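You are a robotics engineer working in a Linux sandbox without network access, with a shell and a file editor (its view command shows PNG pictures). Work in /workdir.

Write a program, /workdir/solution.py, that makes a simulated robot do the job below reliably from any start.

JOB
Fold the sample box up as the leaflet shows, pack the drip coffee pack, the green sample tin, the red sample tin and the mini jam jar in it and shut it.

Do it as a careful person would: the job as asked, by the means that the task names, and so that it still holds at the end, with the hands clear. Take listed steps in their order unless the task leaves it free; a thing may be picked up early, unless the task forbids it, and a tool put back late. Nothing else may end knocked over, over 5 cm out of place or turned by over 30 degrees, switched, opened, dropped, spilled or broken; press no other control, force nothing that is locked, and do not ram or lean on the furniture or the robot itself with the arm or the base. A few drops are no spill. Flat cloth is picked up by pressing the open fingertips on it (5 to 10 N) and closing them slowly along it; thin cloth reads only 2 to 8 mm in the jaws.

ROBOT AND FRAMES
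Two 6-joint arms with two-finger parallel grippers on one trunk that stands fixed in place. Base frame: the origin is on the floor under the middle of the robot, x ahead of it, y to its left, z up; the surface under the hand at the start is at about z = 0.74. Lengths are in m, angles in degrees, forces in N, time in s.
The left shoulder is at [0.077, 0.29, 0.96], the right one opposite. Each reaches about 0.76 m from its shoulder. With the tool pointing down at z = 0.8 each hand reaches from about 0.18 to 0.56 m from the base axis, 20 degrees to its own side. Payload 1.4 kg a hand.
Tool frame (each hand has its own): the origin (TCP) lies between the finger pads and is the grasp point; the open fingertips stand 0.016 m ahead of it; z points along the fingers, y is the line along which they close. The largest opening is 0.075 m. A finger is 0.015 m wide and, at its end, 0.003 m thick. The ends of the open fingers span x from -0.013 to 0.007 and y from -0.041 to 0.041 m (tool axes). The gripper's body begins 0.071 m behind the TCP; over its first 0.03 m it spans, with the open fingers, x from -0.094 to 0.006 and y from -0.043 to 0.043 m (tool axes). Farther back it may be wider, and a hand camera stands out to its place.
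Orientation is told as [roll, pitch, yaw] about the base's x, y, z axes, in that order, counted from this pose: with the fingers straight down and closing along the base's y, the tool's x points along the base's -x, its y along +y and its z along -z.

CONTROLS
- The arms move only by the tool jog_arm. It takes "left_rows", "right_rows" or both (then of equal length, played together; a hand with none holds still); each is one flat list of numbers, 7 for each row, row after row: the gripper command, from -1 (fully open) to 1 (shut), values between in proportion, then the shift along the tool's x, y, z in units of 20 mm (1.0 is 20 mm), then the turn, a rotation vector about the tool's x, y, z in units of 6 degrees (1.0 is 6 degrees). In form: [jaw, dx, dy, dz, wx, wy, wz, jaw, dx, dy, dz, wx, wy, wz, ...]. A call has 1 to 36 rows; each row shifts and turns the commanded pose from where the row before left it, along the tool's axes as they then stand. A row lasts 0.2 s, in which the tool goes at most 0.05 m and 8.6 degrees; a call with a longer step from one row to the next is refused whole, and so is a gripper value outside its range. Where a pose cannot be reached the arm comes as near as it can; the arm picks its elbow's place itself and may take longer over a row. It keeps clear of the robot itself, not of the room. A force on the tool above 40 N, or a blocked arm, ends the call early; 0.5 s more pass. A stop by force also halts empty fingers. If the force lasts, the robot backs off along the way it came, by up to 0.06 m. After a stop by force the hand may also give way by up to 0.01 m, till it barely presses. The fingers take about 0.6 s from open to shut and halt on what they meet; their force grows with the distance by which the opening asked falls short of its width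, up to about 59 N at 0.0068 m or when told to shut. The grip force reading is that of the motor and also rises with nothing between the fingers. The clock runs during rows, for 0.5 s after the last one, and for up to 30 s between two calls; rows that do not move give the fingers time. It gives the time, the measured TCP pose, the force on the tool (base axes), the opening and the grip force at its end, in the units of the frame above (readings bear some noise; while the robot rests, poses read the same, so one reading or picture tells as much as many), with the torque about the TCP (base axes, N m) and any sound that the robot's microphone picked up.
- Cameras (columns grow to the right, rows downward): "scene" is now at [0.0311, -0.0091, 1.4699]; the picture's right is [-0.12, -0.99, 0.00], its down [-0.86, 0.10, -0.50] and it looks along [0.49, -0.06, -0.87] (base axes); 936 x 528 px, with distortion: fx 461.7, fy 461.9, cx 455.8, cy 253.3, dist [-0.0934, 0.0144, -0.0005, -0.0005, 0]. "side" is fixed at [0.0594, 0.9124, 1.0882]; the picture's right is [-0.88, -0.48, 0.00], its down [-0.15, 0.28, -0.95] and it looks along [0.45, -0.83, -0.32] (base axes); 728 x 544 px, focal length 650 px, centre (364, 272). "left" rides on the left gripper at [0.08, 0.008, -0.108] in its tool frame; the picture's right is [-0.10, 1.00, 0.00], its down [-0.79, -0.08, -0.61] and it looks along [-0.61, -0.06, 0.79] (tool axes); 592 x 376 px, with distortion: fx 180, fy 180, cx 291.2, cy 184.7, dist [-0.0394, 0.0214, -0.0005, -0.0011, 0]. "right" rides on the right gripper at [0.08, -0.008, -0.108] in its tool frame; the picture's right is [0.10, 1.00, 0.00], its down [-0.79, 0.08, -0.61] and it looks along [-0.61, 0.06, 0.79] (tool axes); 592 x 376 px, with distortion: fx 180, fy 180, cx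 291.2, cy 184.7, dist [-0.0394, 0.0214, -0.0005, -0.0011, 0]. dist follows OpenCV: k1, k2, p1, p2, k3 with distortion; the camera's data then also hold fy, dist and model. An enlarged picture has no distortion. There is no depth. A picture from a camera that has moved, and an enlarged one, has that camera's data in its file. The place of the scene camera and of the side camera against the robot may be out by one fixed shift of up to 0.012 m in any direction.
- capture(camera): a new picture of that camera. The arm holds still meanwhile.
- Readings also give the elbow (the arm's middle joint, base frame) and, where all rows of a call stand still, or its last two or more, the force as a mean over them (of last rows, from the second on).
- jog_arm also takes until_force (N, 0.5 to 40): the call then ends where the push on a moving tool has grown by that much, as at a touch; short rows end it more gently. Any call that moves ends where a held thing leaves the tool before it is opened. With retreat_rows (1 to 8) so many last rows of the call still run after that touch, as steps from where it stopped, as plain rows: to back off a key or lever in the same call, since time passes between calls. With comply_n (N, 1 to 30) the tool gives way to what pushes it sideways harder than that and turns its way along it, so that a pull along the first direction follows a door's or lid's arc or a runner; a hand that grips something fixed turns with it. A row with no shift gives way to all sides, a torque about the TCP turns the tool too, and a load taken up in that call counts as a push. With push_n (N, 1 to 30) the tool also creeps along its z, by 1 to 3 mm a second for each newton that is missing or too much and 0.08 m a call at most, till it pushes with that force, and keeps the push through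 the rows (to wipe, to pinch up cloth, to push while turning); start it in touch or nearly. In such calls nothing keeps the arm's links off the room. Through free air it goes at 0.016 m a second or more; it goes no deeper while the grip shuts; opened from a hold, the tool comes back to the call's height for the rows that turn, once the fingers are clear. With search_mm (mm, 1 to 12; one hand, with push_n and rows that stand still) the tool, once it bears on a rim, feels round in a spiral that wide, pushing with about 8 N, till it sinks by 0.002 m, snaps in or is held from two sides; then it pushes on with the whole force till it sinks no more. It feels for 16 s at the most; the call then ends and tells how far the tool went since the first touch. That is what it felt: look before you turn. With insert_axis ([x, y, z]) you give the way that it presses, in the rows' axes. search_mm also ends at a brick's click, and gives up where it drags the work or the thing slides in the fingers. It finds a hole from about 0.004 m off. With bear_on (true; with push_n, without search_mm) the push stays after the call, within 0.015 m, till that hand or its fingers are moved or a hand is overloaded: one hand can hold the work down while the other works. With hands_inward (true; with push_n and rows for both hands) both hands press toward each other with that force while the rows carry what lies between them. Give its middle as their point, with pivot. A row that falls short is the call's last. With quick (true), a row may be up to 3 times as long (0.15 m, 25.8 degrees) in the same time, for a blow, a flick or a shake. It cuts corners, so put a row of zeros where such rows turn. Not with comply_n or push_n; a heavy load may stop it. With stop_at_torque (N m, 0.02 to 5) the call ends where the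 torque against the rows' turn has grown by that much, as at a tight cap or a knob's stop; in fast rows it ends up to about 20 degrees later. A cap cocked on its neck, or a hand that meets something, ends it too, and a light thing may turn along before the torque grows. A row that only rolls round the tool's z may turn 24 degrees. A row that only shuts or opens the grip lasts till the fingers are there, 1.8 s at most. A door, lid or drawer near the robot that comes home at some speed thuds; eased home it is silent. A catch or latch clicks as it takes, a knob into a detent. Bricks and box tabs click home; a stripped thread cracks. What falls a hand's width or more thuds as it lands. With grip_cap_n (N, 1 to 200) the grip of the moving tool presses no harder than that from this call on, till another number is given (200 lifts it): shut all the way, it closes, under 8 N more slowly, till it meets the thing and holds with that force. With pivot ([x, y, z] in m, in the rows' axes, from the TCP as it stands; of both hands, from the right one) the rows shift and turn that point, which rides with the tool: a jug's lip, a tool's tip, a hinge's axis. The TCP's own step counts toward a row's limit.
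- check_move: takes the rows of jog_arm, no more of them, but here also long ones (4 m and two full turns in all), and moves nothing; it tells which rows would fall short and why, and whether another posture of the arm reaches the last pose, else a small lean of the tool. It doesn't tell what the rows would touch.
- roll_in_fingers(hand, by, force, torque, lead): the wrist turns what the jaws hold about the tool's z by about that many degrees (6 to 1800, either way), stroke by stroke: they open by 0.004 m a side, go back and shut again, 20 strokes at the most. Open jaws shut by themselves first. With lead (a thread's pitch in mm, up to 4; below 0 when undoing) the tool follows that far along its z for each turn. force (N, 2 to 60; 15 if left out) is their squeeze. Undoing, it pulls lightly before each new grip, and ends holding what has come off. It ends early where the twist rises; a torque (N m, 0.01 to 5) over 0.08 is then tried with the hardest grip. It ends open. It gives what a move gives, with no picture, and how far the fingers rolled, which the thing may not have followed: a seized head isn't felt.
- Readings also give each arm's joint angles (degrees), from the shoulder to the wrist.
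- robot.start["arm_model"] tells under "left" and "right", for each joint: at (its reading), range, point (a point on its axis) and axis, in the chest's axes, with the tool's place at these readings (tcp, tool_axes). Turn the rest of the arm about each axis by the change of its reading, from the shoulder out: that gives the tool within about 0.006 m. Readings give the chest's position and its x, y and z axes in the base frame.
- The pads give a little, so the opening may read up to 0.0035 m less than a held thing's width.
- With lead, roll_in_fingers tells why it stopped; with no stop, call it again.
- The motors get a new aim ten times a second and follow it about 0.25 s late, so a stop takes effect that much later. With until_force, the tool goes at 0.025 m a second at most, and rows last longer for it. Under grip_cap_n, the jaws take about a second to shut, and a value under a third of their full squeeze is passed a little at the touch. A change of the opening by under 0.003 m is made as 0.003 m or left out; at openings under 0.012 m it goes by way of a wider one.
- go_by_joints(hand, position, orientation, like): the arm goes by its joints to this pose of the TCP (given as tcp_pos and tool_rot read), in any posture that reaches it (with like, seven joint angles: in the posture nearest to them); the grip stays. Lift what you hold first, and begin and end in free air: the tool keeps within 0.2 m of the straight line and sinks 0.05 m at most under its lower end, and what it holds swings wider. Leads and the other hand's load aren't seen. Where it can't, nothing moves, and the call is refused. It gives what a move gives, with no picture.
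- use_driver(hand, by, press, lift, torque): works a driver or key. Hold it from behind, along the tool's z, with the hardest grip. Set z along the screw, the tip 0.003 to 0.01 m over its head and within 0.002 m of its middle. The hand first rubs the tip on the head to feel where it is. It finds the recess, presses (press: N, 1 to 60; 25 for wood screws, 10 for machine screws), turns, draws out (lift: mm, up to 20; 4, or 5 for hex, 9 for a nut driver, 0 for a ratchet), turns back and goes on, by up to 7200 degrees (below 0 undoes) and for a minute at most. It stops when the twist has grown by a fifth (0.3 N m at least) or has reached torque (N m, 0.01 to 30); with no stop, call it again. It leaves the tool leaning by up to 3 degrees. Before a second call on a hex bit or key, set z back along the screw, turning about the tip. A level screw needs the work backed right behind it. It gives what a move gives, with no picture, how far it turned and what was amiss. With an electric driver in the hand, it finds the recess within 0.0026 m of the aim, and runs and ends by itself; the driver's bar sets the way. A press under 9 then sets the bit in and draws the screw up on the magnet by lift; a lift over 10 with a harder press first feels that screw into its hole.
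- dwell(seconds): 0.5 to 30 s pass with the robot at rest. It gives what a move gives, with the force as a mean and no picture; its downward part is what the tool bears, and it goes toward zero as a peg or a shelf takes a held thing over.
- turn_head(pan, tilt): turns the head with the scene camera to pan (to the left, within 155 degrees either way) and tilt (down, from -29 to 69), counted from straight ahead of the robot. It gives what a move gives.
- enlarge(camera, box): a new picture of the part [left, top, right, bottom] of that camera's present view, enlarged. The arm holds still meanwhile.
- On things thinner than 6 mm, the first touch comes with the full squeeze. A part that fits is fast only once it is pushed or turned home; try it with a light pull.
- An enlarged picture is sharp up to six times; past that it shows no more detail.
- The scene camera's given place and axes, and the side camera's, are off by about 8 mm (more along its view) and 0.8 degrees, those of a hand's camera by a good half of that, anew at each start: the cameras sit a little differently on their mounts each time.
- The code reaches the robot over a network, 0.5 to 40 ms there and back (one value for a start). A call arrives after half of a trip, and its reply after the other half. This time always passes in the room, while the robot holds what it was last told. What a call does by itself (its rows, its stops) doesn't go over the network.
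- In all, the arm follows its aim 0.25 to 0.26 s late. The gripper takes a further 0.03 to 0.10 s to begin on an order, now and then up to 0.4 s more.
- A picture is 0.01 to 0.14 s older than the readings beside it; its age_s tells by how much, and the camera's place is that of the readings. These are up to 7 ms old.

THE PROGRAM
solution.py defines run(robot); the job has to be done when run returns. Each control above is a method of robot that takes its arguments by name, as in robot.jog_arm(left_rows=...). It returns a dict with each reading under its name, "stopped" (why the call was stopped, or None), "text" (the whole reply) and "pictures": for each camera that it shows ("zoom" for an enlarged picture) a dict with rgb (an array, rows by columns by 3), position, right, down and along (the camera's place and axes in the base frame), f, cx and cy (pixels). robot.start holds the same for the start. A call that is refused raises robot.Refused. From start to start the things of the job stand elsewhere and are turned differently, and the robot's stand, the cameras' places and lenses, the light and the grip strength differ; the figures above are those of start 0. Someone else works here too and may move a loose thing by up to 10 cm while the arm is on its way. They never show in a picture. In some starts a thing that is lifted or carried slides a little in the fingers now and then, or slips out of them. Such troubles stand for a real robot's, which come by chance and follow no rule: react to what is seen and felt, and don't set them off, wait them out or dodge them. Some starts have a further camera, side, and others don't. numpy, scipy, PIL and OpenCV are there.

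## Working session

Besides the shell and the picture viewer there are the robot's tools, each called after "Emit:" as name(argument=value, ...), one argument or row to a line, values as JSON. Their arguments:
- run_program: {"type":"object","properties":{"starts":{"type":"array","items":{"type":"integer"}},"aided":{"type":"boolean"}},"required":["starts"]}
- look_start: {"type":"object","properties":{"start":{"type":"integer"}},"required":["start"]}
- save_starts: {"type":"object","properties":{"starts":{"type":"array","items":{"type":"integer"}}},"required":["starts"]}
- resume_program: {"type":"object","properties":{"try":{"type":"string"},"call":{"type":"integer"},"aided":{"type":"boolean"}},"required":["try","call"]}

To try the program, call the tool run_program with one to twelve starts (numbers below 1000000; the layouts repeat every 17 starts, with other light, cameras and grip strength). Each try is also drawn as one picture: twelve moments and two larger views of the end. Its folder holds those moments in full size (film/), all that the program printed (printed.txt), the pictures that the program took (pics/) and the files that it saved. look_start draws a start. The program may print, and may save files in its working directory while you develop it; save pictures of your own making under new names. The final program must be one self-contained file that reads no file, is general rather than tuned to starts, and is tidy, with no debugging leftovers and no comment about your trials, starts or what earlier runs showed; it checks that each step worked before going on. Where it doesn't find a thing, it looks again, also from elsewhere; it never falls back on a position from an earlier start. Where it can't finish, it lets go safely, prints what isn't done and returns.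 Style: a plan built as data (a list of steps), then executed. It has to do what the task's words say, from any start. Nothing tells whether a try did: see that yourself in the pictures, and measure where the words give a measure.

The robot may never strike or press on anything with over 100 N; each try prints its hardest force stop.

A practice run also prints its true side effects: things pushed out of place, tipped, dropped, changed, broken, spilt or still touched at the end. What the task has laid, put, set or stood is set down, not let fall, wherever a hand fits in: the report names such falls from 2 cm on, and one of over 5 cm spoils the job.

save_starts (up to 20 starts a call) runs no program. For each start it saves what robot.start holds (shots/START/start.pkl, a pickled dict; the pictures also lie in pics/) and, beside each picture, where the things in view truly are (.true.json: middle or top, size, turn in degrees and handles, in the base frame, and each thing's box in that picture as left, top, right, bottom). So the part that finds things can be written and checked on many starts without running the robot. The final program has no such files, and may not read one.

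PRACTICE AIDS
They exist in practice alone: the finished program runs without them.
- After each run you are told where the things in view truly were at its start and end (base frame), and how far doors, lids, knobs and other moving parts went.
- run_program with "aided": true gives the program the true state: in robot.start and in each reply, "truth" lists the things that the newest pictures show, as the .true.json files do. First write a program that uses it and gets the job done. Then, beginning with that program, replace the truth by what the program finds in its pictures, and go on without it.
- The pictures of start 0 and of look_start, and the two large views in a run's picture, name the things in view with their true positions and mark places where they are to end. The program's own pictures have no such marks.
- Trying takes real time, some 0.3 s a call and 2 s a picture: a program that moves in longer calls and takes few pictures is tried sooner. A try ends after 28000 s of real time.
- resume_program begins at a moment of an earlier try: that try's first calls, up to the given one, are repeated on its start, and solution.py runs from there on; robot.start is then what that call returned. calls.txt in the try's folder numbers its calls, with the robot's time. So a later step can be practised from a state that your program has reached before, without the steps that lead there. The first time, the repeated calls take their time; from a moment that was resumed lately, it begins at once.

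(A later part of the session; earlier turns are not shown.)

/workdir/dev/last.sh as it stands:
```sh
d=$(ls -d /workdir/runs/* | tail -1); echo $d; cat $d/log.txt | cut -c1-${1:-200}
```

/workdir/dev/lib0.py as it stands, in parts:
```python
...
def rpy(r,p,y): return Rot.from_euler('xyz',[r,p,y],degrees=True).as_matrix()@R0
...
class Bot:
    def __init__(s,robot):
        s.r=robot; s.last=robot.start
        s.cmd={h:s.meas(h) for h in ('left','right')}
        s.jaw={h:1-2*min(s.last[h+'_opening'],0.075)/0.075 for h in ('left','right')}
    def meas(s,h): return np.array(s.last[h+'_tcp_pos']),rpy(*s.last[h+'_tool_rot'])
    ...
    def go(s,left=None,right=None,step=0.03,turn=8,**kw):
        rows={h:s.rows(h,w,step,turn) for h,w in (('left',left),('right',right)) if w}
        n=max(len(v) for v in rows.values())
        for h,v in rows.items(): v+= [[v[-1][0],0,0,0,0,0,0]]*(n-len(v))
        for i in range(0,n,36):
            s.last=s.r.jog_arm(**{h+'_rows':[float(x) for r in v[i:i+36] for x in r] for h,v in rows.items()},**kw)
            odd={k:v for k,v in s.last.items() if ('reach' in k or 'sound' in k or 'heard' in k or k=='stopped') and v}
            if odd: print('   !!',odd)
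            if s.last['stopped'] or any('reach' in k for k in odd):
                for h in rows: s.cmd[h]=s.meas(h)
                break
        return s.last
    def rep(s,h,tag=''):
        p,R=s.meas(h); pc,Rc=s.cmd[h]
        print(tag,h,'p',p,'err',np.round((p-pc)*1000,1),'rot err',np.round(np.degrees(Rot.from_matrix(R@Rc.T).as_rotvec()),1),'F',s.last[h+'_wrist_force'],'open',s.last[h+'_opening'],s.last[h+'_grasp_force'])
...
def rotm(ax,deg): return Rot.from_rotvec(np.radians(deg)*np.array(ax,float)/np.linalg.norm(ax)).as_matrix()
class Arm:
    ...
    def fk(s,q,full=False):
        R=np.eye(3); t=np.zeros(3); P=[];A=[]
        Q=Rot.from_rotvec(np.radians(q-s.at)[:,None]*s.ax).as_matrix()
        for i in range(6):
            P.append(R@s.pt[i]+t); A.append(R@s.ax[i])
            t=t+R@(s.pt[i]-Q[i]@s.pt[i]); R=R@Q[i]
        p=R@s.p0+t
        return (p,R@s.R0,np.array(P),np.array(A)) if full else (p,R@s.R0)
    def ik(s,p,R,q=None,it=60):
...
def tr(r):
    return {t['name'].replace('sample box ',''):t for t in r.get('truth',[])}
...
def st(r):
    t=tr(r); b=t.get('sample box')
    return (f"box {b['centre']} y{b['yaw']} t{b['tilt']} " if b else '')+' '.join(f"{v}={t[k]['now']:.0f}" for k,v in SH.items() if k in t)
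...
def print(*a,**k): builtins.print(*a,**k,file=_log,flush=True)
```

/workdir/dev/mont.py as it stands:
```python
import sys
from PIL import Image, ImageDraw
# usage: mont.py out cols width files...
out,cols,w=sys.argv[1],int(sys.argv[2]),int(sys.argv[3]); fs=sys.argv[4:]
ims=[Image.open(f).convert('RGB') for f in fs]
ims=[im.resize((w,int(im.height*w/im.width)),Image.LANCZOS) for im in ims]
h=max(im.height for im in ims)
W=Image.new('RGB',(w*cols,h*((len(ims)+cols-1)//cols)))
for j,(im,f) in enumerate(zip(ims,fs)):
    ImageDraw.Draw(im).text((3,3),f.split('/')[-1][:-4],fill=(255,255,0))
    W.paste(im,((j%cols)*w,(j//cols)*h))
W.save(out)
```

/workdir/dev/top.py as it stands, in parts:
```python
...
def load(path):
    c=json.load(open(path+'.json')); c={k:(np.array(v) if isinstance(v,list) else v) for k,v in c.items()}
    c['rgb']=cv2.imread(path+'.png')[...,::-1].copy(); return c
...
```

Emit:
run_program(
  starts=[4],
  aided=true,
)

```text
start 4: the program ran to its end; ended at 33 s after 25 calls; force stops 0; side effects: sb box front is still touched; picture: runs/007_start4/film.png
truly, at the start (base frame, m): sample box middle [0.436, 0.275, 0.741], turned -3.0 degrees; drip coffee pack middle [0.329, -0.187, 0.754], turned -93.0 degrees; sample box inside top [0.436, 0.277, 0.743], turned -3.0 degrees; sample tin middle [0.542, -0.016, 0.754], turned 124.0 degrees; sample tin middle [0.418, -0.19, 0.754], turned 106.0 degrees; mini jam jar middle [0.386, -0.043, 0.757], turned 43.0 degrees; sample box left front ear middle [0.32, 0.176, 0.741], turned to -0.0 degrees (shut 90.0, open 0.0); sample box front wall middle [0.431, 0.171, 0.741], turned to -0.0 degrees (shut 90.0, open 0.0); sample box left side middle [0.325, 0.281, 0.741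], turned to 0.0 degrees (shut 90.0, open 0.0); sample box wall top middle [0.43, 0.143, 0.741], turned to -0.0 degrees (shut 90.0, open 0.0); sample box inner wall middle [0.428, 0.115, 0.741], turned to 0.0 degrees (shut 90.0, open 0.0); sample box left back ear middle [0.33, 0.385, 0.741], turned to 0.0 degrees (shut 90.0, open 0.0); sample box right front ear middle [0.542, 0.165, 0.741], turned to -0.0 degrees (shut 90.0, open 0.0); sample box back wall middle [0.441, 0.38, 0.741], turned to -0.0 degrees (shut 90.0, open 0.0); sample box right side middle [0.548, 0.27, 0.741], turned to 0.0 degrees (shut 90.0, open 0.0); sample box right back ear middle [0.553, 0.374, 0.741], turned to 0.0 degrees (shut 90.0, open 0.0)
truly, at the end (base frame, m): sample box middle [0.437, 0.276, 0.742], turned -3.0 degrees; drip coffee pack middle [0.329, -0.187, 0.754], turned -93.0 degrees; sample box inside top [0.437, 0.277, 0.743], turned -3.0 degrees; sample tin middle [0.542, -0.016, 0.754], turned 124.0 degrees; sample tin middle [0.418, -0.19, 0.754], turned 106.0 degrees; mini jam jar middle [0.386, -0.043, 0.757], turned 43.0 degrees; sample box front wall middle [0.432, 0.172, 0.741], turned to -0.0 degrees (shut 90.0, open 0.0); sample box wall top middle [0.43, 0.143, 0.741], turned to 0.1 degrees (shut 90.0, open 0.0); sample box inner wall middle [0.429, 0.115, 0.741], turned to -0.1 degrees (shut 90.0, open 0.0); sample box right front ear middle [0.543, 0.165, 0.742], turned to 0.0 degrees (shut 90.0, open 0.0); sample box left front ear middle [0.32, 0.177, 0.742], turned to 0.0 degrees (shut 90.0, open 0.0); sample box right side middle [0.549, 0.27, 0.742], turned to 0.0 degrees (shut 90.0, open 0.0); sample box left side middle [0.326, 0.281, 0.742], turned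 to 0.0 degrees (shut 90.0, open 0.0); sample box back wall middle [0.443, 0.38, 0.742], turned to -0.0 degrees (shut 90.0, open 0.0); sample box right back ear middle [0.554, 0.373, 0.742], turned to -0.0 degrees (shut 90.0, open 0.0); sample box left back ear middle [0.331, 0.385, 0.742], turned to -0.0 degrees (shut 90.0, open 0.0)
truly, parts that move: sample box left front ear turns from 90 (shut) to 0 (open) degrees: -0 at the start, -0 to -0 on the way, 0 at the end; sample box front wall turns from 90 (shut) to 0 (open) degrees: -0 at the start, -0 to -0 on the way, -0 at the end; sample box left side turns from 90 (shut) to 0 (open) degrees: 0 at the start, 0 to 0 on the way, 0 at the end; sample box wall top turns from 90 (shut) to 0 (open) degrees: -0 at the start, -0 to 0.1 on the way, 0.1 at the end; sample box inner wall turns from 90 (shut) to 0 (open) degrees: 0 at the start, -0.1 to 0 on the way, -0.1 at the end; sample box left back ear turns from 90 (shut) to 0 (open) degrees: 0 at the start, 0 to 0 on the way, -0 at the end; sample box right front ear turns from 90 (shut) to 0 (open) degrees: -0 at the start, -0 to -0 on the way, 0 at the end; sample box back wall turns from 90 (shut) to 0 (open) degrees: -0 at the start, -0 to -0 on the way, -0 at the end
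```

```bash
cd /workdir; d=$(ls -d runs/* | tail -1); sh dev/last.sh;  python3 dev/mont.py m.png 3 500 $d/pics/0*_zoom.png  $(ls $d/pics/0*_right.png | grep -v 000_)
```

```text
/workdir/runs/007_start4
box [0.436, 0.275, 0.741] y-3.0 t0 L=0 R=0 LFe=-0 RFe=-0 LBe=0 RBe=0 F=-0 T=-0 I=0 B=-0
 left p [0.4315 0.181  0.7563] err [ 0.3 -3.3 28.2] rot err [-2.4  0.4  0.7] F [-3.6, 3.8, 11.8] open 0.0 43.6
 right p [0.4283 0.0703 0.7473] err [ 3.   0.3 13. ] rot err [ 0.6 -0.2  0.1] F [-0.9, -2.7, 3.5] open 0.0 37.8
-0.0048
(-0.195, -0.007) [   3.  -194.3    0.2] [-0.9, -2.2, 2.0] box [0.436, 0.274, 0.742] y-3.0 t0 L=0 R=0 LFe=0 RFe=0 LBe=-0 RBe=-0 F=-0 T=0 I=-0 B=-0
(-0.18, -0.007) [   5.  -189.3    0.5] [-1.9, -5.8, 3.6] box [0.436, 0.274, 0.742] y-3.0 t0 L=0 R=0 LFe=0 RFe=0 LBe=-0 RBe=-0 F=-0 T=0 I=-0 B=-0
(-0.17, -0.007) [   4.5 -188.6    0.9] [-3.1, -10.3, 5.5] box [0.436, 0.274, 0.742] y-3.0 t0 L=0 R=0 LFe=0 RFe=0 LBe=-0 RBe=-0 F=-0 T=0 I=-0 B=-0
(-0.16, -0.007) [   4.  -188.1    1.2] [-4.3, -14.1, 9.4] box [0.436, 0.274, 0.742] y-3.0 t0 L=0 R=0 LFe=0 RFe=0 LBe=-0 RBe=-0 F=-0 T=0 I=-0 B=-0
(-0.16, -0.002) [   4.1 -188.1    1.4] [-3.5, -11.5, 8.0] box [0.436, 0.274, 0.742] y-3.0 t0 L=0 R=0 LFe=0 RFe=0 LBe=-0 RBe=-0 F=-0 T=0 I=-0 B=-0
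(-0.16, 0.003) [   3.3 -186.6    1.5] [-0.6, -10.0, 6.0] box [0.437, 0.276, 0.742] y-3.0 t0 L=0 R=0 LFe=0 RFe=0 LBe=-0 RBe=-0 F=-0 T=0 I=-0 B=-0
(-0.16, 0.008) [   3.5 -186.6    1.6] [-0.1, -7.5, 4.2] box [0.437, 0.276, 0.742] y-3.0 t0 L=0 R=0 LFe=0 RFe=0 LBe=-0 RBe=-0 F=-0 T=0 I=-0 B=-0
(-0.16, 0.015) [   1.7 -186.7    1.9] [1.1, -6.0, 1.7] box [0.437, 0.276, 0.742] y-3.0 t0 L=0 R=0 LFe=0 RFe=0 LBe=-0 RBe=-0 F=-0 T=0 I=-0 B=-0
(-0.156, 0.025) [  -1.  -186.8    2.4] [-0.5, -6.7, -0.6] box [0.437, 0.276, 0.742] y-3.0 t0 L=0 R=0 LFe=0 RFe=0 LBe=-0 RBe=-0 F=-0 T=0 I=-0 B=-0
(-0.15, 0.035) [  -6.1 -158.2   21.8] [-2.8, -1.9, 0.2] box [0.437, 0.276, 0.742] y-3.0 t0 L=0 R=0 LFe=0 RFe=0 LBe=-0 RBe=-0 F=-0 T=0 I=-0 B=-0
(-0.14, 0.04) [   3.2 -140.8   40.7] [-1.2, -1.7, -0.4] box [0.437, 0.276, 0.742] y-3.0 t0 L=0 R=0 LFe=0 RFe=0 LBe=-0 RBe=-0 F=-0 T=0 I=-0 B=-0
(-0.13, 0.04) [   2.3 -130.7   42.7] [-0.9, -0.8, 0.8] box [0.437, 0.276, 0.742] y-3.0 t0 L=0 R=0 LFe=0 RFe=0 LBe=-0 RBe=-0 F=-0 T=0 I=-0 B=-0
(-0.12, 0.04) [   0.9 -120.    42.8] [-2.3, -0.6, 1.5] box [0.437, 0.276, 0.742] y-3.0 t0 L=0 R=0 LFe=0 RFe=0 LBe=-0 RBe=-0 F=-0 T=0 I=-0 B=-0
(-0.135, 0.035) [  -0.7 -134.9   31.3] [1.6, 1.5, -1.1] box [0.437, 0.276, 0.742] y-3.0 t0 L=0 R=0 LFe=0 RFe=0 LBe=-0 RBe=-0 F=-0 T=0 I=-0 B=-0
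(-0.15, 0.035) [  -1.  -150.4   31.1] [1.8, 0.9, -0.4] box [0.437, 0.276, 0.742] y-3.0 t0 L=0 R=0 LFe=0 RFe=0 LBe=-0 RBe=-0 F=-0 T=0 I=-0 B=-0
(-0.17, 0.035) [  -0.6 -169.9   32.2] [1.5, 0.4, -0.3] box [0.437, 0.276, 0.742] y-3.0 t0 L=0 R=0 LFe=0 RFe=0 LBe=-0 RBe=-0 F=-0 T=0 I=-0 B=-0
(-0.19, 0.035) [  -1.  -190.5   31.7] [2.4, 1.5, 0.1] box [0.437, 0.276, 0.742] y-3.0 t0 L=0 R=0 LFe=0 RFe=0 LBe=-0 RBe=-0 F=-0 T=0 I=-0 B=-0
```

```bash
cd /workdir; python3 - <<'E'
s=open('dev/lib0.py').read()
s=s.replace("""            if odd: print('   !!',odd)
""","""            if odd: print('   !!',odd)
            if i+36>=n and not odd:
                s.rec.append((dict(s.cmd),{k:v for k,v in s.last.items() if k!='pictures'})); pickle.dump(s.rec,open('rec.pkl','wb'))
""").replace("s.r=robot; s.last=robot.start","s.r=robot; s.last=robot.start; s.rec=[]")
open('dev/lib0.py','w').write(s)
E
cat dev/lib0.py - > solution.py <<'E'
def run(robot):
    b=Bot(robot); print(st(robot.start))
    t=tr(robot.start)['sample box']; c=np.array(t['centre']); c[2]=0.74; Rb=rotm([0,0,1],t['yaw'])
    W=lambda x,y,z: c+Rb@np.array([x,y,z])
    Rl=Rb@rotm([1,0,0],-40)@rpy(0,0,0)
    tip=np.array([0,0,0.016])
    b.go(left=[(W(0,-0.09,0.08)-Rl@tip,Rl,1),(W(0,-0.09,-0.03)-Rl@tip,Rl,1)]); b.rep('left')
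    tip=np.array([0,-0.015,0.016])
    for tilt in (20,35,55):
        Rr=Rb@rotm([1,0,0],tilt)@rpy(0,0,0)
        dz=0
        def at(x,y,z): return W(x,y,z+dz)-Rr@tip
        def now():
            p,R=b.meas('right'); return np.round(1000*(Rb.T@(p+R@tip-c)-[0,0,dz]),1)
        b.go(right=[(at(0,-0.2,0.12),Rr,0.2)])
        b.go(right=[(at(0,-0.2,0.02),Rr),(at(0,-0.2,-0.018),Rr)]); b.rep('right'); dz=now()[2]/1000; print('tilt',tilt,dz)
        for x,z in [(-0.2,-0.007),(-0.18,-0.005),(-0.17,-0.002),(-0.168,0.003),(-0.168,0.008),(-0.168,0.013),(-0.168,0.018),(-0.166,0.024),(-0.162,0.03),(-0.155,0.035),(-0.2,0.035)]:
            b.go(right=[(at(0,x,z),Rr),(None,None,None,2)],step=0.005); print((x,z),now(),b.last['right_wrist_force'],st(b.last))
            if z in(0.003,0.03): robot.enlarge(camera='right',box=[220,120,380,220])
        if max(abs(v.get('now',0)) for v in tr(b.last).values())>5: break
E
```

```text
(no output)
```

Emit:
run_program(
  starts=[4],
  aided=true,
)

```text
start 4: the program ran to its end; ended at 64 s after 46 calls; force stops 0; side effects: sb box front is still touched; picture: runs/008_start4/film.png
truly, at the start (base frame, m): sample box middle [0.436, 0.275, 0.741], turned -3.0 degrees; drip coffee pack middle [0.329, -0.187, 0.754], turned -93.0 degrees; sample box inside top [0.436, 0.277, 0.743], turned -3.0 degrees; sample tin middle [0.542, -0.016, 0.754], turned 124.0 degrees; sample tin middle [0.418, -0.19, 0.754], turned 106.0 degrees; mini jam jar middle [0.386, -0.043, 0.757], turned 43.0 degrees; sample box left front ear middle [0.32, 0.176, 0.741], turned to -0.0 degrees (shut 90.0, open 0.0); sample box front wall middle [0.431, 0.171, 0.741], turned to -0.0 degrees (shut 90.0, open 0.0); sample box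 left side middle [0.325, 0.281, 0.741], turned to 0.0 degrees (shut 90.0, open 0.0); sample box wall top middle [0.43, 0.143, 0.741], turned to -0.0 degrees (shut 90.0, open 0.0); sample box inner wall middle [0.428, 0.115, 0.741], turned to 0.0 degrees (shut 90.0, open 0.0); sample box left back ear middle [0.33, 0.385, 0.741], turned to 0.0 degrees (shut 90.0, open 0.0); sample box right front ear middle [0.542, 0.165, 0.741], turned to -0.0 degrees (shut 90.0, open 0.0); sample box back wall middle [0.441, 0.38, 0.741], turned to -0.0 degrees (shut 90.0, open 0.0); sample box right side middle [0.548, 0.27, 0.741], turned to 0.0 degrees (shut 90.0, open 0.0); sample box right back ear middle [0.553, 0.374, 0.741], turned to 0.0 degrees (shut 90.0, open 0.0)
truly, at the end (base frame, m): sample box middle [0.438, 0.272, 0.742], turned -3.0 degrees; drip coffee pack middle [0.329, -0.187, 0.754], turned -93.0 degrees; sample box inside top [0.438, 0.274, 0.743], turned -3.0 degrees; sample tin middle [0.542, -0.016, 0.754], turned 124.0 degrees; sample tin middle [0.418, -0.19, 0.754], turned 106.0 degrees; mini jam jar middle [0.386, -0.043, 0.757], turned 43.0 degrees; sample box front wall middle [0.433, 0.168, 0.741], turned to 0.0 degrees (shut 90.0, open 0.0); sample box wall top middle [0.432, 0.14, 0.742], turned to 0.1 degrees (shut 90.0, open 0.0); sample box inner wall middle [0.431, 0.112, 0.742], turned to 0.3 degrees (shut 90.0, open 0.0); sample box right front ear middle [0.545, 0.162, 0.742], turned to 0.0 degrees (shut 90.0, open 0.0); sample box left front ear middle [0.322, 0.172, 0.742], turned to 0.1 degrees (shut 90.0, open 0.0); sample box right side middle [0.55, 0.267, 0.742], turned to 0.0 degrees (shut 90.0, open 0.0); sample box left side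 middle [0.327, 0.277, 0.742], turned to 0.0 degrees (shut 90.0, open 0.0); sample box back wall middle [0.443, 0.376, 0.742], turned to -0.0 degrees (shut 90.0, open 0.0); sample box right back ear middle [0.554, 0.371, 0.742], turned to -0.0 degrees (shut 90.0, open 0.0); sample box left back ear middle [0.331, 0.381, 0.742], turned to -0.0 degrees (shut 90.0, open 0.0)
truly, parts that move: sample box left front ear turns from 90 (shut) to 0 (open) degrees: -0 at the start, -0 to 0.1 on the way, 0.1 at the end; sample box front wall turns from 90 (shut) to 0 (open) degrees: -0 at the start, -0 to -0 on the way, 0 at the end; sample box left side turns from 90 (shut) to 0 (open) degrees: 0 at the start, 0 to 0 on the way, 0 at the end; sample box wall top turns from 90 (shut) to 0 (open) degrees: -0 at the start, -0 to 7.6 on the way, 0.1 at the end; sample box inner wall turns from 90 (shut) to 0 (open) degrees: 0 at the start, 0 to 6.8 on the way, 0.3 at the end; sample box left back ear turns from 90 (shut) to 0 (open) degrees: 0 at the start, 0 to 0 on the way, -0 at the end; sample box right front ear turns from 90 (shut) to 0 (open) degrees: -0 at the start, -0 to -0 on the way, 0 at the end; sample box back wall turns from 90 (shut) to 0 (open) degrees: -0 at the start, -0.1 to -0 on the way, -0 at the end
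```

```bash
cd /workdir; d=$(ls -d runs/* | tail -1); sh dev/last.sh | sed 's/ L=.* F=/ F=/';  python3 dev/mont.py m.png 3 500 $d/pics/0*_zoom.png
```

```text
/workdir/runs/008_start4
box [0.436, 0.275, 0.741] y-3.0 t0 F=-0 T=-0 I=0 B=-0
 left p [0.4346 0.1906 0.7552] err [ 2.8 -4.8 32.9] rot err [-3.2  0.8  1.3] F [-4.0, 3.4, 11.1] open 0.0 43.5
 right p [0.4289 0.0844 0.7596] err [ 2.9  0.5 17.4] rot err [ 0.5 -0.4 -0.3] F [3.9, 1.6, 3.8] open 0.0302 0.0
tilt 20 -0.0006
(-0.2, -0.007) [   2.5 -198.6   -0.1] [0.8, 0.1, 2.1] box [0.437, 0.272, 0.742] y-2.0 t0 F=0 T=0 I=-0 B=-0
(-0.18, -0.005) [   2.6 -192.4    0.5] [-2.7, -4.9, 3.0] box [0.437, 0.272, 0.742] y-2.0 t0 F=0 T=0 I=-0 B=-0
(-0.17, -0.002) [   2.7 -191.4    1. ] [-1.3, -6.3, 2.2] box [0.437, 0.272, 0.742] y-2.0 t0 F=0 T=0 I=-0 B=-0
(-0.168, 0.003) [   2.8 -191.1    1.2] [-2.5, -6.6, 1.8] box [0.437, 0.272, 0.742] y-2.0 t0 F=0 T=0 I=-0 B=-0
(-0.168, 0.008) [   3.2 -190.8    1.7] [-1.4, -5.5, 0.3] box [0.437, 0.272, 0.742] y-2.0 t0 F=0 T=0 I=0 B=-0
(-0.168, 0.013) [   3.2 -191.1    2.6] [-0.3, -3.8, 0.0] box [0.437, 0.272, 0.742] y-2.0 t0 F=0 T=1 I=0 B=-0
(-0.168, 0.018) [   3.2 -191.     4.1] [1.6, -3.4, -1.5] box [0.437, 0.272, 0.742] y-2.0 t0 F=0 T=2 I=1 B=-0
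(-0.166, 0.024) [   3.2 -190.6    8.5] [2.3, -2.9, -0.6] box [0.437, 0.272, 0.742] y-2.0 t0 F=0 T=4 I=3 B=-0
(-0.162, 0.03) [  -2.6 -166.    21.5] [4.4, 3.0, -0.6] box [0.437, 0.272, 0.742] y-2.0 t0 F=0 T=1 I=1 B=-0
(-0.155, 0.035) [  -3.5 -163.    19.9] [2.0, 1.7, -2.4] box [0.437, 0.271, 0.742] y-2.0 t0 F=0 T=1 I=1 B=-0
(-0.2, 0.035) [  -4.6 -200.2   32.9] [-5.2, -3.4, -0.6] box [0.437, 0.271, 0.742] y-2.0 t0 F=0 T=1 I=1 B=-0
 right p [0.4268 0.0812 0.7587] err [ 1.1  2.8 15. ] rot err [ 0.8 -0.2  0.2] F [-3.9, -3.6, 5.1] open 0.0302 0.1
tilt 35 -0.0031
(-0.2, -0.007) [   0.8 -196.6    0.3] [0.0, -1.2, 2.3] box [0.437, 0.271, 0.742] y-2.0 t0 F=0 T=1 I=1 B=-0
(-0.18, -0.005) [   1.8 -191.9    1. ] [-1.9, -6.3, 3.7] box [0.437, 0.271, 0.742] y-2.0 t0 F=0 T=1 I=1 B=-0
(-0.17, -0.002) [   1.4 -191.2    1.3] [-3.1, -9.3, 4.6] box [0.437, 0.271, 0.742] y-2.0 t0 F=0 T=1 I=1 B=-0
(-0.168, 0.003) [   1.4 -191.2    1.5] [-2.0, -7.1, 3.7] box [0.437, 0.271, 0.742] y-2.0 t0 F=0 T=1 I=1 B=-0
(-0.168, 0.008) [   1.4 -191.2    1.6] [-0.1, -5.7, 2.1] box [0.437, 0.271, 0.742] y-2.0 t0 F=0 T=1 I=1 B=-0
(-0.168, 0.013) [   1.5 -191.2    1.8] [-2.4, -5.8, 0.0] box [0.437, 0.271, 0.742] y-2.0 t0 F=0 T=1 I=1 B=-0
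(-0.168, 0.018) [   1.4 -191.1    2. ] [-0.8, -5.8, -0.8] box [0.437, 0.271, 0.742] y-2.0 t0 F=0 T=1 I=1 B=-0
(-0.166, 0.024) [   1.1 -191.3    3.3] [0.0, -4.5, -1.2] box [0.437, 0.271, 0.742] y-2.0 t0 F=0 T=2 I=1 B=-0
(-0.162, 0.03) [   1.  -190.9    7.4] [0.4, -5.4, -0.4] box [0.437, 0.271, 0.742] y-2.0 t0 F=0 T=4 I=3 B=-0
(-0.155, 0.035) [   1.  -189.6   14. ] [-1.5, -8.6, -1.0] box [0.437, 0.271, 0.742] y-2.0 t0 F=0 T=8 I=7 B=-0
(-0.2, 0.035) [  -1.2 -199.5   31.2] [-0.1, 0.8, -0.3] box [0.437, 0.271, 0.742] y-2.0 t0 F=0 T=0 I=0 B=-0
 right p [0.425  0.0728 0.7561] err [-0.3  2.  12.6] rot err [1.1 0.3 0.6] F [-4.7, -4.5, 5.1] open 0.0301 0.0
tilt 55 -0.0053
(-0.2, -0.007) [  -0.6 -197.7    0.2] [-0.6, -1.7, 2.0] box [0.437, 0.271, 0.742] y-2.0 t0 F=0 T=0 I=0 B=-0
(-0.18, -0.005) [   5.6 -189.5    0.2] [-2.1, -7.1, 4.0] box [0.437, 0.271, 0.742] y-2.0 t0 F=0 T=0 I=0 B=-0
(-0.17, -0.002) [   9.7 -187.7    0.5] [-1.8, -9.8, 5.1] box [0.438, 0.272, 0.742] y-3.0 t0 F=0 T=0 I=0 B=-0
(-0.168, 0.003) [   8.9 -187.7    0.8] [-2.0, -8.7, 3.8] box [0.438, 0.272, 0.742] y-3.0 t0 F=0 T=0 I=0 B=-0
(-0.168, 0.008) [   6.4 -187.7    0.8] [1.1, -8.1, 2.0] box [0.438, 0.272, 0.742] y-3.0 t0 F=0 T=0 I=0 B=-0
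(-0.168, 0.013) [   4.6 -187.7    1.4] [2.3, -5.3, -0.5] box [0.438, 0.272, 0.742] y-3.0 t0 F=0 T=0 I=0 B=-0
(-0.168, 0.018) [   1.5 -188.     1.3] [-0.3, -5.4, 0.6] box [0.438, 0.272, 0.742] y-3.0 t0 F=0 T=0 I=0 B=-0
(-0.166, 0.024) [  -1.1 -188.     1.8] [0.8, -6.1, -0.9] box [0.438, 0.272, 0.742] y-3.0 t0 F=0 T=0 I=0 B=-0
(-0.162, 0.03) [  -0.6 -165.5   20.4] [1.5, 0.9, 0.0] box [0.438, 0.272, 0.742] y-3.0 t0 F=0 T=0 I=0 B=-0
(-0.155, 0.035) [  -0.4 -157.7   27.8] [-0.5, -0.9, -0.5] box [0.438, 0.272, 0.742] y-3.0 t0 F=0 T=0 I=0 B=-0
(-0.2, 0.035) [  -1.5 -199.7   29.1] [0.7, 0.8, -1.1] box [0.438, 0.272, 0.742] y-3.0 t0 F=0 T=0 I=0 B=-0
```

```bash
cd /workdir; cat > dev/fitk.py <<'E'
import sys; sys.path.insert(0,'dev')
from lib0 import *
from builtins import print
rec=pickle.load(open(sys.argv[1]+'/rec.pkl','rb')); s0=pickle.load(open(f'shots/{sys.argv[2]}/start.pkl','rb'))
for h in ('left','right'):
    A=Arm(s0,h); D=[];T=[];Q=[]
    for cmd,r in rec:
        q=np.array(r[h+'_joint angles'])[[0,1,3,4,5,6]]
        pm,Rm=np.array(r[h+'_tcp_pos']),rpy(*r[h+'_tool_rot'])
        p,R,P,X=A.fk(q,True)
        qm,_=A.ik(pm,Rm,q); qc,e=A.ik(*cmd[h],q)
        J=np.r_[np.cross(X,p-P).T,X.T]
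        D.append(np.radians(qm-qc)); T.append(J.T@np.r_[r[h+'_wrist_force'],r[h+'_ft_torque']]); Q.append(np.r_[(p-pm)*1000])
    D=np.array(D);T=np.array(T)
    print(h,'fk err',np.abs(Q).max(0))
    for j in range(6):
        k=(D[:,j]@T[:,j])/(D[:,j]@D[:,j]); print(j,'k %.1f'%k,'res %.2f'%np.std(T[:,j]-k*D[:,j]),'max tau %.2f'%np.abs(T[:,j]).max())
print(np.c_[np.degrees(D),T].round(2)[:24])
E
python3 dev/fitk.py runs/008_start4 4
```

```text
left fk err [0.4741 0.589  0.5346]
0 k 93.9 res 0.25 max tau 1.45
1 k 59.1 res 0.24 max tau 3.96
2 k 118.4 res 0.22 max tau 1.34
3 k 14.2 res 0.14 max tau 1.36
4 k 13.2 res 0.11 max tau 1.01
5 k 9.8 res 0.05 max tau 0.27
right fk err [1.0675 0.6411 0.7166]
0 k 73.6 res 0.40 max tau 3.36
1 k 43.2 res 0.65 max tau 2.62
2 k 48.2 res 0.80 max tau 2.25
3 k 16.1 res 0.58 max tau 1.86
4 k 13.2 res 0.19 max tau 0.92
5 k 12.7 res 0.07 max tau 0.41
[[-0.04  0.   -0.   -0.   -0.    0.06  0.23 -0.04 -0.19 -0.16 -0.17  0.07]
 [-0.13 -0.66  0.61  0.65  0.28  0.11  0.38  1.18  1.96  1.86  0.04 -0.21]
 [-0.18 -1.91 -0.22  1.47 -0.08  0.14 -0.9  -2.62 -2.11 -0.89  0.11  0.13]
 [-0.12 -0.65 -0.23  0.27 -0.13  0.22 -0.27 -1.22 -0.78 -0.22 -0.09  0.04]
 [-0.93 -0.98  0.4   2.11  0.64 -0.61 -0.72 -0.51  0.69  1.13  0.03 -0.2 ]
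 [-1.3  -1.17  1.08  3.03  1.53 -0.91 -1.77 -0.08  0.85  1.18  0.46 -0.29]
 [-1.28 -0.95  1.61  2.5   2.02 -0.99 -1.43  0.35  1.25  1.45  0.37 -0.29]
 [-1.23 -0.05  0.81  2.53  2.17 -0.97 -1.44  0.79  1.19  1.09  0.42 -0.26]
 [-1.25  0.16  1.32  1.81  2.16 -1.   -1.2   0.55  0.74  0.64  0.34 -0.24]
 [-1.23  0.55  1.32  1.5   2.24 -0.98 -1.82  0.94  0.62  0.21  0.61 -0.22]
 [-1.2   0.56  1.54  1.55  2.66 -1.04 -1.91  0.33  0.18  0.03  0.63 -0.2 ]
 [ 0.13  0.89 -0.12  0.51  0.72 -0.05 -0.72 -0.57 -1.04 -1.14  0.29  0.1 ]
 [-0.15  0.24  2.64 -0.68  0.57 -0.03 -0.18  0.86  0.14 -0.5   0.26  0.01]
 [ 0.28 -0.52  1.52 -0.7  -0.    0.51  0.74  1.32  1.91  1.41 -0.12 -0.14]
 [ 0.06  0.51  0.68  0.67  0.36 -0.11  1.15  1.27  2.04  1.3  -0.2  -0.11]
 [ 0.05 -1.66 -0.17  1.15 -0.53  0.07  0.13 -1.4   0.46  0.88 -0.52  0.04]
 [ 0.06 -0.54 -0.43  0.4  -0.62  0.01 -0.45 -0.96 -0.34  0.06 -0.03  0.02]
 [-1.11 -1.07  0.19  2.74 -0.1  -0.7  -1.53 -0.81  0.7   0.9   0.03 -0.21]
 [-1.59 -1.17  0.38  4.44  0.66 -1.07 -2.15 -0.66  1.38  1.52  0.1  -0.3 ]
 [-1.54 -0.8   0.49  4.31  1.32 -1.19 -1.75 -0.61  0.96  1.14  0.14 -0.24]
 [-1.52 -0.17  0.4   3.84  1.4  -1.2  -1.97 -0.32  0.59  0.68  0.34 -0.24]
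 [-1.46  0.44  0.28  3.4   1.62 -1.23 -1.13  1.1   1.75  1.15  0.25 -0.28]
 [-1.39  1.07  0.12  3.06  1.79 -1.22 -1.79  1.2   1.5   0.88  0.49 -0.27]
 [-1.26  1.22  0.52  2.84  2.73 -1.35 -1.62  1.13  1.17  0.61  0.56 -0.24]]
```

```bash
cd /workdir; cat >> dev/lib0.py <<'E'
KQ=np.array([80,80,80,12,12,11.])
def loaded(A,p,R,F,pt,q=None):
    """commanded pose so that the tool stands at p,R and exerts F at world point pt"""
    q,e=A.ik(p,R,q)
    _,_,P,X=A.fk(q,True)
    dq=np.degrees(np.cross(X,pt-P)@F/KQ)
    p1,R1=A.fk(q+dq); p0,R0_=A.fk(q)
    return p+p1-p0,R1@R0_.T@R
E
cat dev/lib0.py - > solution.py <<'E'
def run(robot):
    b=Bot(robot); print(st(robot.start)); A={h:Arm(robot.start,h) for h in ('left','right')}
    t=tr(robot.start)['sample box']; c=np.array(t['centre']); c[2]=0.74; Rb=rotm([0,0,1],t['yaw'])
    W=lambda x,y,z: c+Rb@np.array([x,y,z])
    Rl=Rb@rotm([1,0,0],-45)@rpy(0,0,0)
    tip=np.array([0,0,0.016])
    P=W(0,-0.09,0.003)
    b.go(left=[(W(0,-0.09,0.08)-Rl@tip,Rl,1),(W(0,-0.09,0.01)-Rl@tip,Rl,1),loaded(A['left'],P-Rl@tip,Rl,np.array([0,0,-12.]),P)]); b.rep('left')
    tip=np.array([0,-0.015,0.016])
    Rr=Rb@rotm([1,0,0],30)@rpy(0,0,0)
    off=np.zeros(3)
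    def at(y,z,F=(0,0,0)):
        P=W(0,y,z)+off
        return loaded(A['right'],P-Rr@tip,Rr,Rb@np.array(F,float),P)
    def now():
        p,R=b.meas('right'); return np.round(1000*(Rb.T@(p+R@tip-c-off)),1)
    def go(w,tag):
        b.go(right=w+[(None,None,None,2)],step=0.005); print(tag,now(),b.last['right_wrist_force'],st(b.last))
    b.go(right=[at(-0.2,0.12)+(0.2,)])
    b.go(right=[at(-0.2,0.02),at(-0.2,0,(0,0,-6))]); off[2]=now()[2]/1000; print(off)
    go([at(-0.2,0,(0,0,-2)),at(-0.185,0,(0,7,-2))],'push')
    off+=Rb@np.array([0,now()[1]/1000+0.185,0]); print(off)
    def arc(th,N=5,T=1):
        a=np.radians(th); return at(-0.131-0.054*np.cos(a),0.054*np.sin(a),(0,N*np.cos(a)+T*np.sin(a),-N*np.sin(a)+T*np.cos(a)))
    for th in range(0,71,10): go([arc(th)],th)
    robot.enlarge(camera='right',box=[220,120,380,220])
    go([at(-0.17,0.075)],'off')
    go([at(-0.21,0.04)],'off')
    robot.dwell(seconds=5); print(st(robot.dwell(seconds=1)))
    go([at(-0.2,0.008)],'low')
    for y,z in [(-0.17,0.008),(-0.16,0.015),(-0.15,0.025),(-0.14,0.035)]:
        go([at(y,z)],(y,z))
    for y,z in [(-0.16,0.035),(-0.19,0.02)]:
        go([at(y,z)],(y,z))
E
```

```text
(no output)
```

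Emit:
run_program(
  starts=[4],
  aided=true,
)

```text
start 4: the program ran to its end; ended at 47 s after 24 calls; force stops 0; side effects: sb box front is still touched; picture: runs/009_start4/film.png
truly, at the start (base frame, m): sample box middle [0.436, 0.275, 0.741], turned -3.0 degrees; drip coffee pack middle [0.329, -0.187, 0.754], turned -93.0 degrees; sample box inside top [0.436, 0.277, 0.743], turned -3.0 degrees; sample tin middle [0.542, -0.016, 0.754], turned 124.0 degrees; sample tin middle [0.418, -0.19, 0.754], turned 106.0 degrees; mini jam jar middle [0.386, -0.043, 0.757], turned 43.0 degrees; sample box left front ear middle [0.32, 0.176, 0.741], turned to -0.0 degrees (shut 90.0, open 0.0); sample box front wall middle [0.431, 0.171, 0.741], turned to -0.0 degrees (shut 90.0, open 0.0); sample box left side middle [0.325, 0.281, 0.741], turned to 0.0 degrees (shut 90.0, open 0.0); sample box wall top middle [0.43, 0.143, 0.741], turned to -0.0 degrees (shut 90.0, open 0.0); sample box inner wall middle [0.428, 0.115, 0.741], turned to 0.0 degrees (shut 90.0, open 0.0); sample box left back ear middle [0.33, 0.385, 0.741], turned to 0.0 degrees (shut 90.0, open 0.0); sample box right front ear middle [0.542, 0.165, 0.741], turned to -0.0 degrees (shut 90.0, open 0.0); sample box back wall middle [0.441, 0.38, 0.741], turned to -0.0 degrees (shut 90.0, open 0.0); sample box right side middle [0.548, 0.27, 0.741], turned to 0.0 degrees (shut 90.0, open 0.0); sample box right back ear middle [0.553, 0.374, 0.741], turned to 0.0 degrees (shut 90.0, open 0.0)
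truly, at the end (base frame, m): sample box middle [0.436, 0.278, 0.742], turned -3.0 degrees; drip coffee pack middle [0.329, -0.187, 0.754], turned -93.0 degrees; sample box inside top [0.436, 0.28, 0.743], turned -3.0 degrees; sample tin middle [0.542, -0.016, 0.754], turned 124.0 degrees; sample tin middle [0.418, -0.19, 0.754], turned 106.0 degrees; mini jam jar middle [0.386, -0.043, 0.757], turned 43.0 degrees; sample box front wall middle [0.431, 0.174, 0.741], turned to -0.0 degrees (shut 90.0, open 0.0); sample box inner wall middle [0.429, 0.117, 0.743], turned to 1.2 degrees (shut 90.0, open 0.0); sample box wall top middle [0.43, 0.145, 0.742], turned to 1.2 degrees (shut 90.0, open 0.0); sample box left front ear middle [0.32, 0.178, 0.742], turned to 0.0 degrees (shut 90.0, open 0.0); sample box right front ear middle [0.543, 0.168, 0.742], turned to 0.0 degrees (shut 90.0, open 0.0); sample box left side middle [0.325, 0.283, 0.742], turned to 0.0 degrees (shut 90.0, open 0.0); sample box right side middle [0.548, 0.272, 0.742], turned to 0.0 degrees (shut 90.0, open 0.0); sample box back wall middle [0.441, 0.382, 0.742], turned to -0.0 degrees (shut 90.0, open 0.0); sample box left back ear middle [0.33, 0.387, 0.742], turned to -0.0 degrees (shut 90.0, open 0.0); sample box right back ear middle [0.553, 0.376, 0.742], turned to -0.0 degrees (shut 90.0, open 0.0)
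truly, parts that move: sample box left front ear turns from 90 (shut) to 0 (open) degrees: -0 at the start, -0 to -0 on the way, 0 at the end; sample box front wall turns from 90 (shut) to 0 (open) degrees: -0 at the start, -0 to -0 on the way, -0 at the end; sample box left side turns from 90 (shut) to 0 (open) degrees: 0 at the start, 0 to 0 on the way, 0 at the end; sample box wall top turns from 90 (shut) to 0 (open) degrees: -0 at the start, -0 to 1.6 on the way, 1.2 at the end; sample box inner wall turns from 90 (shut) to 0 (open) degrees: 0 at the start, 0 to 1.3 on the way, 1.2 at the end; sample box left back ear turns from 90 (shut) to 0 (open) degrees: 0 at the start, 0 to 0 on the way, -0 at the end; sample box right front ear turns from 90 (shut) to 0 (open) degrees: -0 at the start, -0 to -0 on the way, 0 at the end; sample box back wall turns from 90 (shut) to 0 (open) degrees: -0 at the start, -0 to -0 on the way, -0 at the end
```

```bash
cd /workdir; d=$(ls -d runs/* | tail -1); sh dev/last.sh | sed 's/ L=.* F=/ F=/'
```

```text
/workdir/runs/009_start4
box [0.436, 0.275, 0.741] y-3.0 t0 F=-0 T=-0 I=0 B=-0
 left p [0.431  0.1993 0.7545] err [  7.7 -14.   38.3] rot err [-5.4  0.1  1.7] F [-3.3, 0.0, 11.9] open 0.0 43.5
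[ 0.      0.     -0.0021]
push [  -2.8 -184.1    1.1] [-0.7, -7.8, 1.9] box [0.436, 0.278, 0.742] y-3.0 t0 F=0 T=0 I=-0 B=-0
[ 0.      0.0009 -0.0021]
0 [  -2.6 -184.9    1.6] [-1.7, -5.8, -1.2] box [0.436, 0.278, 0.742] y-3.0 t0 F=0 T=0 I=0 B=-0
10 [  -2.6 -185.4    4. ] [0.5, -4.1, -1.1] box [0.436, 0.278, 0.742] y-3.0 t0 F=0 T=2 I=1 B=-0
20 [  -4.5 -164.5   19.3] [0.5, 0.8, -1.0] box [0.436, 0.278, 0.742] y-3.0 t0 F=-0 T=1 I=1 B=-0
30 [  -2.3 -159.2   28. ] [-0.3, -0.1, -0.3] box [0.436, 0.278, 0.742] y-3.0 t0 F=-0 T=1 I=1 B=-0
40 [  -2.9 -156.8   34.9] [-0.9, -0.8, 0.8] box [0.436, 0.278, 0.742] y-3.0 t0 F=-0 T=1 I=1 B=-0
50 [  -4.  -153.9   39. ] [-3.2, -2.6, 0.0] box [0.436, 0.278, 0.742] y-3.0 t0 F=-0 T=1 I=1 B=-0
60 [  -5.5 -151.6   38.1] [-2.5, -1.4, 1.1] box [0.436, 0.278, 0.742] y-3.0 t0 F=-0 T=1 I=1 B=-0
70 [  -6.4 -148.9   37.1] [-2.0, -1.4, -0.4] box [0.436, 0.278, 0.742] y-3.0 t0 F=-0 T=1 I=1 B=-0
off [  -0.4 -170.2   70.2] [1.0, 2.9, -0.4] box [0.436, 0.278, 0.742] y-3.0 t0 F=-0 T=1 I=1 B=-0
off [  -1.  -209.8   35.7] [-0.1, -0.5, -0.3] box [0.436, 0.278, 0.742] y-3.0 t0 F=-0 T=1 I=1 B=-0
box [0.436, 0.278, 0.742] y-3.0 t0 F=-0 T=1 I=1 B=-0
low [   0.5 -201.3   10.5] [-3.2, -1.2, 0.2] box [0.436, 0.278, 0.742] y-3.0 t0 F=-0 T=1 I=1 B=-0
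(-0.17, 0.008) [   0.4 -169.1   11.2] [-2.3, -1.6, 0.7] box [0.436, 0.278, 0.742] y-3.0 t0 F=-0 T=1 I=1 B=-0
(-0.16, 0.015) [   0.5 -159.7   17.9] [-2.0, -1.7, 1.0] box [0.436, 0.278, 0.742] y-3.0 t0 F=-0 T=1 I=1 B=-0
(-0.15, 0.025) [   0.6 -149.1   28.6] [-1.9, -1.8, 0.7] box [0.436, 0.278, 0.742] y-3.0 t0 F=-0 T=1 I=1 B=-0
(-0.14, 0.035) [   0.4 -139.6   38.1] [-2.3, -2.7, 0.8] box [0.436, 0.278, 0.742] y-3.0 t0 F=-0 T=1 I=1 B=-0
(-0.16, 0.035) [  -0.5 -158.6   32.8] [1.4, 1.9, -1.1] box [0.436, 0.278, 0.742] y-3.0 t0 F=-0 T=1 I=1 B=-0
(-0.19, 0.02) [  -1.5 -189.9   17.3] [3.1, 2.2, -0.7] box [0.436, 0.278, 0.742] y-3.0 t0 F=-0 T=1 I=1 B=-0
```

```bash
cd /workdir; python3 - <<'E'
s=open('solution.py').read()
s=s.replace("[0,0,-12.]","[0,0,-22.]").replace("(0,7,-2)","(0,10,-3)").replace("N=5,T=1","N=10,T=1").replace("rotm([1,0,0],30)","rotm([1,0,0],22)")
s=s.replace("for th in range(0,71,10): go([arc(th)],th)","go([arc(0,10,-1),arc(10),arc(20)],20)\n    for th in range(30,71,10): go([arc(th)],th)")
s=s.replace("(-0.2,0.008)","(-0.2,0.002)").replace("(-0.17,0.008)","(-0.17,0.002)")
open('solution.py','w').write(s)
E
```

```text
(no output)
```

Emit:
run_program(
  starts=[4],
  aided=true,
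)

```text
start 4: the program ran to its end; ended at 47 s after 22 calls; force stops 0; side effects: sb box front is still touched; picture: runs/010_start4/film.png
truly, at the start (base frame, m): sample box middle [0.436, 0.275, 0.741], turned -3.0 degrees; drip coffee pack middle [0.329, -0.187, 0.754], turned -93.0 degrees; sample box inside top [0.436, 0.277, 0.743], turned -3.0 degrees; sample tin middle [0.542, -0.016, 0.754], turned 124.0 degrees; sample tin middle [0.418, -0.19, 0.754], turned 106.0 degrees; mini jam jar middle [0.386, -0.043, 0.757], turned 43.0 degrees; sample box left front ear middle [0.32, 0.176, 0.741], turned to -0.0 degrees (shut 90.0, open 0.0); sample box front wall middle [0.431, 0.171, 0.741], turned to -0.0 degrees (shut 90.0, open 0.0); sample box left side middle [0.325, 0.281, 0.741], turned to 0.0 degrees (shut 90.0, open 0.0); sample box wall top middle [0.43, 0.143, 0.741], turned to -0.0 degrees (shut 90.0, open 0.0); sample box inner wall middle [0.428, 0.115, 0.741], turned to 0.0 degrees (shut 90.0, open 0.0); sample box left back ear middle [0.33, 0.385, 0.741], turned to 0.0 degrees (shut 90.0, open 0.0); sample box right front ear middle [0.542, 0.165, 0.741], turned to -0.0 degrees (shut 90.0, open 0.0); sample box back wall middle [0.441, 0.38, 0.741], turned to -0.0 degrees (shut 90.0, open 0.0); sample box right side middle [0.548, 0.27, 0.741], turned to 0.0 degrees (shut 90.0, open 0.0); sample box right back ear middle [0.553, 0.374, 0.741], turned to 0.0 degrees (shut 90.0, open 0.0)
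truly, at the end (base frame, m): sample box middle [0.436, 0.276, 0.742], turned -3.0 degrees; drip coffee pack middle [0.329, -0.187, 0.754], turned -93.0 degrees; sample box inside top [0.436, 0.277, 0.743], turned -3.0 degrees; sample tin middle [0.542, -0.016, 0.754], turned 124.0 degrees; sample tin middle [0.418, -0.19, 0.754], turned 106.0 degrees; mini jam jar middle [0.386, -0.043, 0.757], turned 43.0 degrees; sample box front wall middle [0.431, 0.172, 0.741], turned to 0.0 degrees (shut 90.0, open 0.0); sample box inner wall middle [0.428, 0.115, 0.742], turned to 0.1 degrees (shut 90.0, open 0.0); sample box wall top middle [0.429, 0.143, 0.741], turned to 0.0 degrees (shut 90.0, open 0.0); sample box left front ear middle [0.319, 0.176, 0.742], turned to 0.0 degrees (shut 90.0, open 0.0); sample box right front ear middle [0.542, 0.165, 0.741], turned to 0.0 degrees (shut 90.0, open 0.0); sample box left side middle [0.325, 0.281, 0.742], turned to 0.0 degrees (shut 90.0, open 0.0); sample box right side middle [0.548, 0.27, 0.742], turned to 0.0 degrees (shut 90.0, open 0.0); sample box back wall middle [0.441, 0.38, 0.742], turned to -0.0 degrees (shut 90.0, open 0.0); sample box left back ear middle [0.33, 0.385, 0.742], turned to -0.0 degrees (shut 90.0, open 0.0); sample box right back ear middle [0.553, 0.374, 0.742], turned to -0.0 degrees (shut 90.0, open 0.0)
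truly, parts that move: sample box left front ear turns from 90 (shut) to 0 (open) degrees: -0 at the start, -0 to -0 on the way, 0 at the end; sample box front wall turns from 90 (shut) to 0 (open) degrees: -0 at the start, -0 to -0 on the way, 0 at the end; sample box left side turns from 90 (shut) to 0 (open) degrees: 0 at the start, 0 to 0 on the way, 0 at the end; sample box wall top turns from 90 (shut) to 0 (open) degrees: -0 at the start, -0 to 5.3 on the way, 0 at the end; sample box inner wall turns from 90 (shut) to 0 (open) degrees: 0 at the start, -0.1 to 4.9 on the way, 0.1 at the end; sample box left back ear turns from 90 (shut) to 0 (open) degrees: 0 at the start, 0 to 0 on the way, -0 at the end; sample box right front ear turns from 90 (shut) to 0 (open) degrees: -0 at the start, -0 to -0 on the way, 0 at the end; sample box back wall turns from 90 (shut) to 0 (open) degrees: -0 at the start, -0 to -0 on the way, -0 at the end
```

```bash
cd /workdir; d=$(ls -d runs/* | tail -1); sh dev/last.sh | sed 's/ L=.* F=/ F=/'
```

```text
/workdir/runs/010_start4
box [0.436, 0.275, 0.741] y-3.0 t0 F=-0 T=-0 I=0 B=-0
 left p [0.4299 0.2006 0.7527] err [ 15.  -28.1  66.1] rot err [-10.9   0.6   3.5] F [-3.3, 0.7, 23.1] open 0.0 43.4
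[ 0.      0.     -0.0015]
push [  -2.7 -185.8    1.7] [-2.0, -11.0, 3.6] box [0.436, 0.275, 0.742] y-3.0 t0 F=0 T=0 I=-0 B=-0
[-0.     -0.0008 -0.0015]
20 [  -2.6 -185.     4.6] [1.4, -6.5, -0.4] box [0.436, 0.276, 0.742] y-3.0 t0 F=0 T=2 I=1 B=-0
30 [  -2.4 -184.7   11. ] [-0.4, -8.2, -0.1] box [0.436, 0.276, 0.742] y-3.0 t0 F=0 T=5 I=5 B=-0
40 [  -2.4 -184.7   11.6] [-1.0, -8.3, 0.1] box [0.436, 0.276, 0.742] y-3.0 t0 F=0 T=5 I=5 B=-0
50 [  -2.2 -184.7   11.2] [-1.4, -8.7, -0.4] box [0.436, 0.276, 0.742] y-3.0 t0 F=0 T=5 I=5 B=-0
60 [  -1.5 -184.1   10.1] [6.0, -2.3, 1.0] box [0.436, 0.276, 0.742] y-3.0 t0 F=0 T=4 I=4 B=-0
70 [ -17.2 -198.9   -9.7] [6.5, -1.9, 0.0] box [0.436, 0.276, 0.742] y-3.0 t0 F=0 T=4 I=4 B=-0
off [  -1.6 -171.    68.3] [0.5, 0.8, -0.6] box [0.436, 0.276, 0.742] y-3.0 t0 F=0 T=1 I=1 B=-0
off [  -1.5 -210.6   35.5] [1.9, 2.0, 0.7] box [0.436, 0.276, 0.742] y-3.0 t0 F=0 T=1 I=1 B=-0
box [0.436, 0.276, 0.742] y-3.0 t0 F=0 T=1 I=1 B=-0
low [   1.3 -203.1    2.9] [-1.2, -1.8, -0.3] box [0.436, 0.276, 0.742] y-3.0 t0 F=0 T=1 I=1 B=-0
(-0.17, 0.002) [   0.4 -186.7    1.4] [-1.4, -4.9, 1.1] box [0.436, 0.276, 0.742] y-3.0 t0 F=0 T=0 I=-0 B=-0
(-0.16, 0.015) [   1.  -185.9    4.5] [-0.7, -5.5, 0.8] box [0.436, 0.276, 0.742] y-3.0 t0 F=0 T=1 I=1 B=-0
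(-0.15, 0.025) [   1.9 -152.4   21.9] [3.7, 3.7, 0.9] box [0.436, 0.276, 0.742] y-3.0 t0 F=0 T=0 I=0 B=-0
   !! {'right hand out of reach, approached as far as the arm can': "row 3 (row 3: the arm can't take that pose from this posture; short by 0.003 m and 0.0 degrees)"}
(-0.14, 0.035) [   6.1 -139.3   44.5] [-0.2, -0.8, 1.0] box [0.436, 0.276, 0.742] y-3.0 t0 F=0 T=0 I=0 B=-0
(-0.16, 0.035) [  -9.  -165.3   24.1] [-5.9, -5.5, 0.6] box [0.436, 0.276, 0.742] y-3.0 t0 F=0 T=0 I=0 B=-0
(-0.19, 0.02) [  -9.7 -194.7    4.1] [1.8, 0.7, 0.2] box [0.436, 0.276, 0.742] y-3.0 t0 F=0 T=0 I=0 B=-0
```

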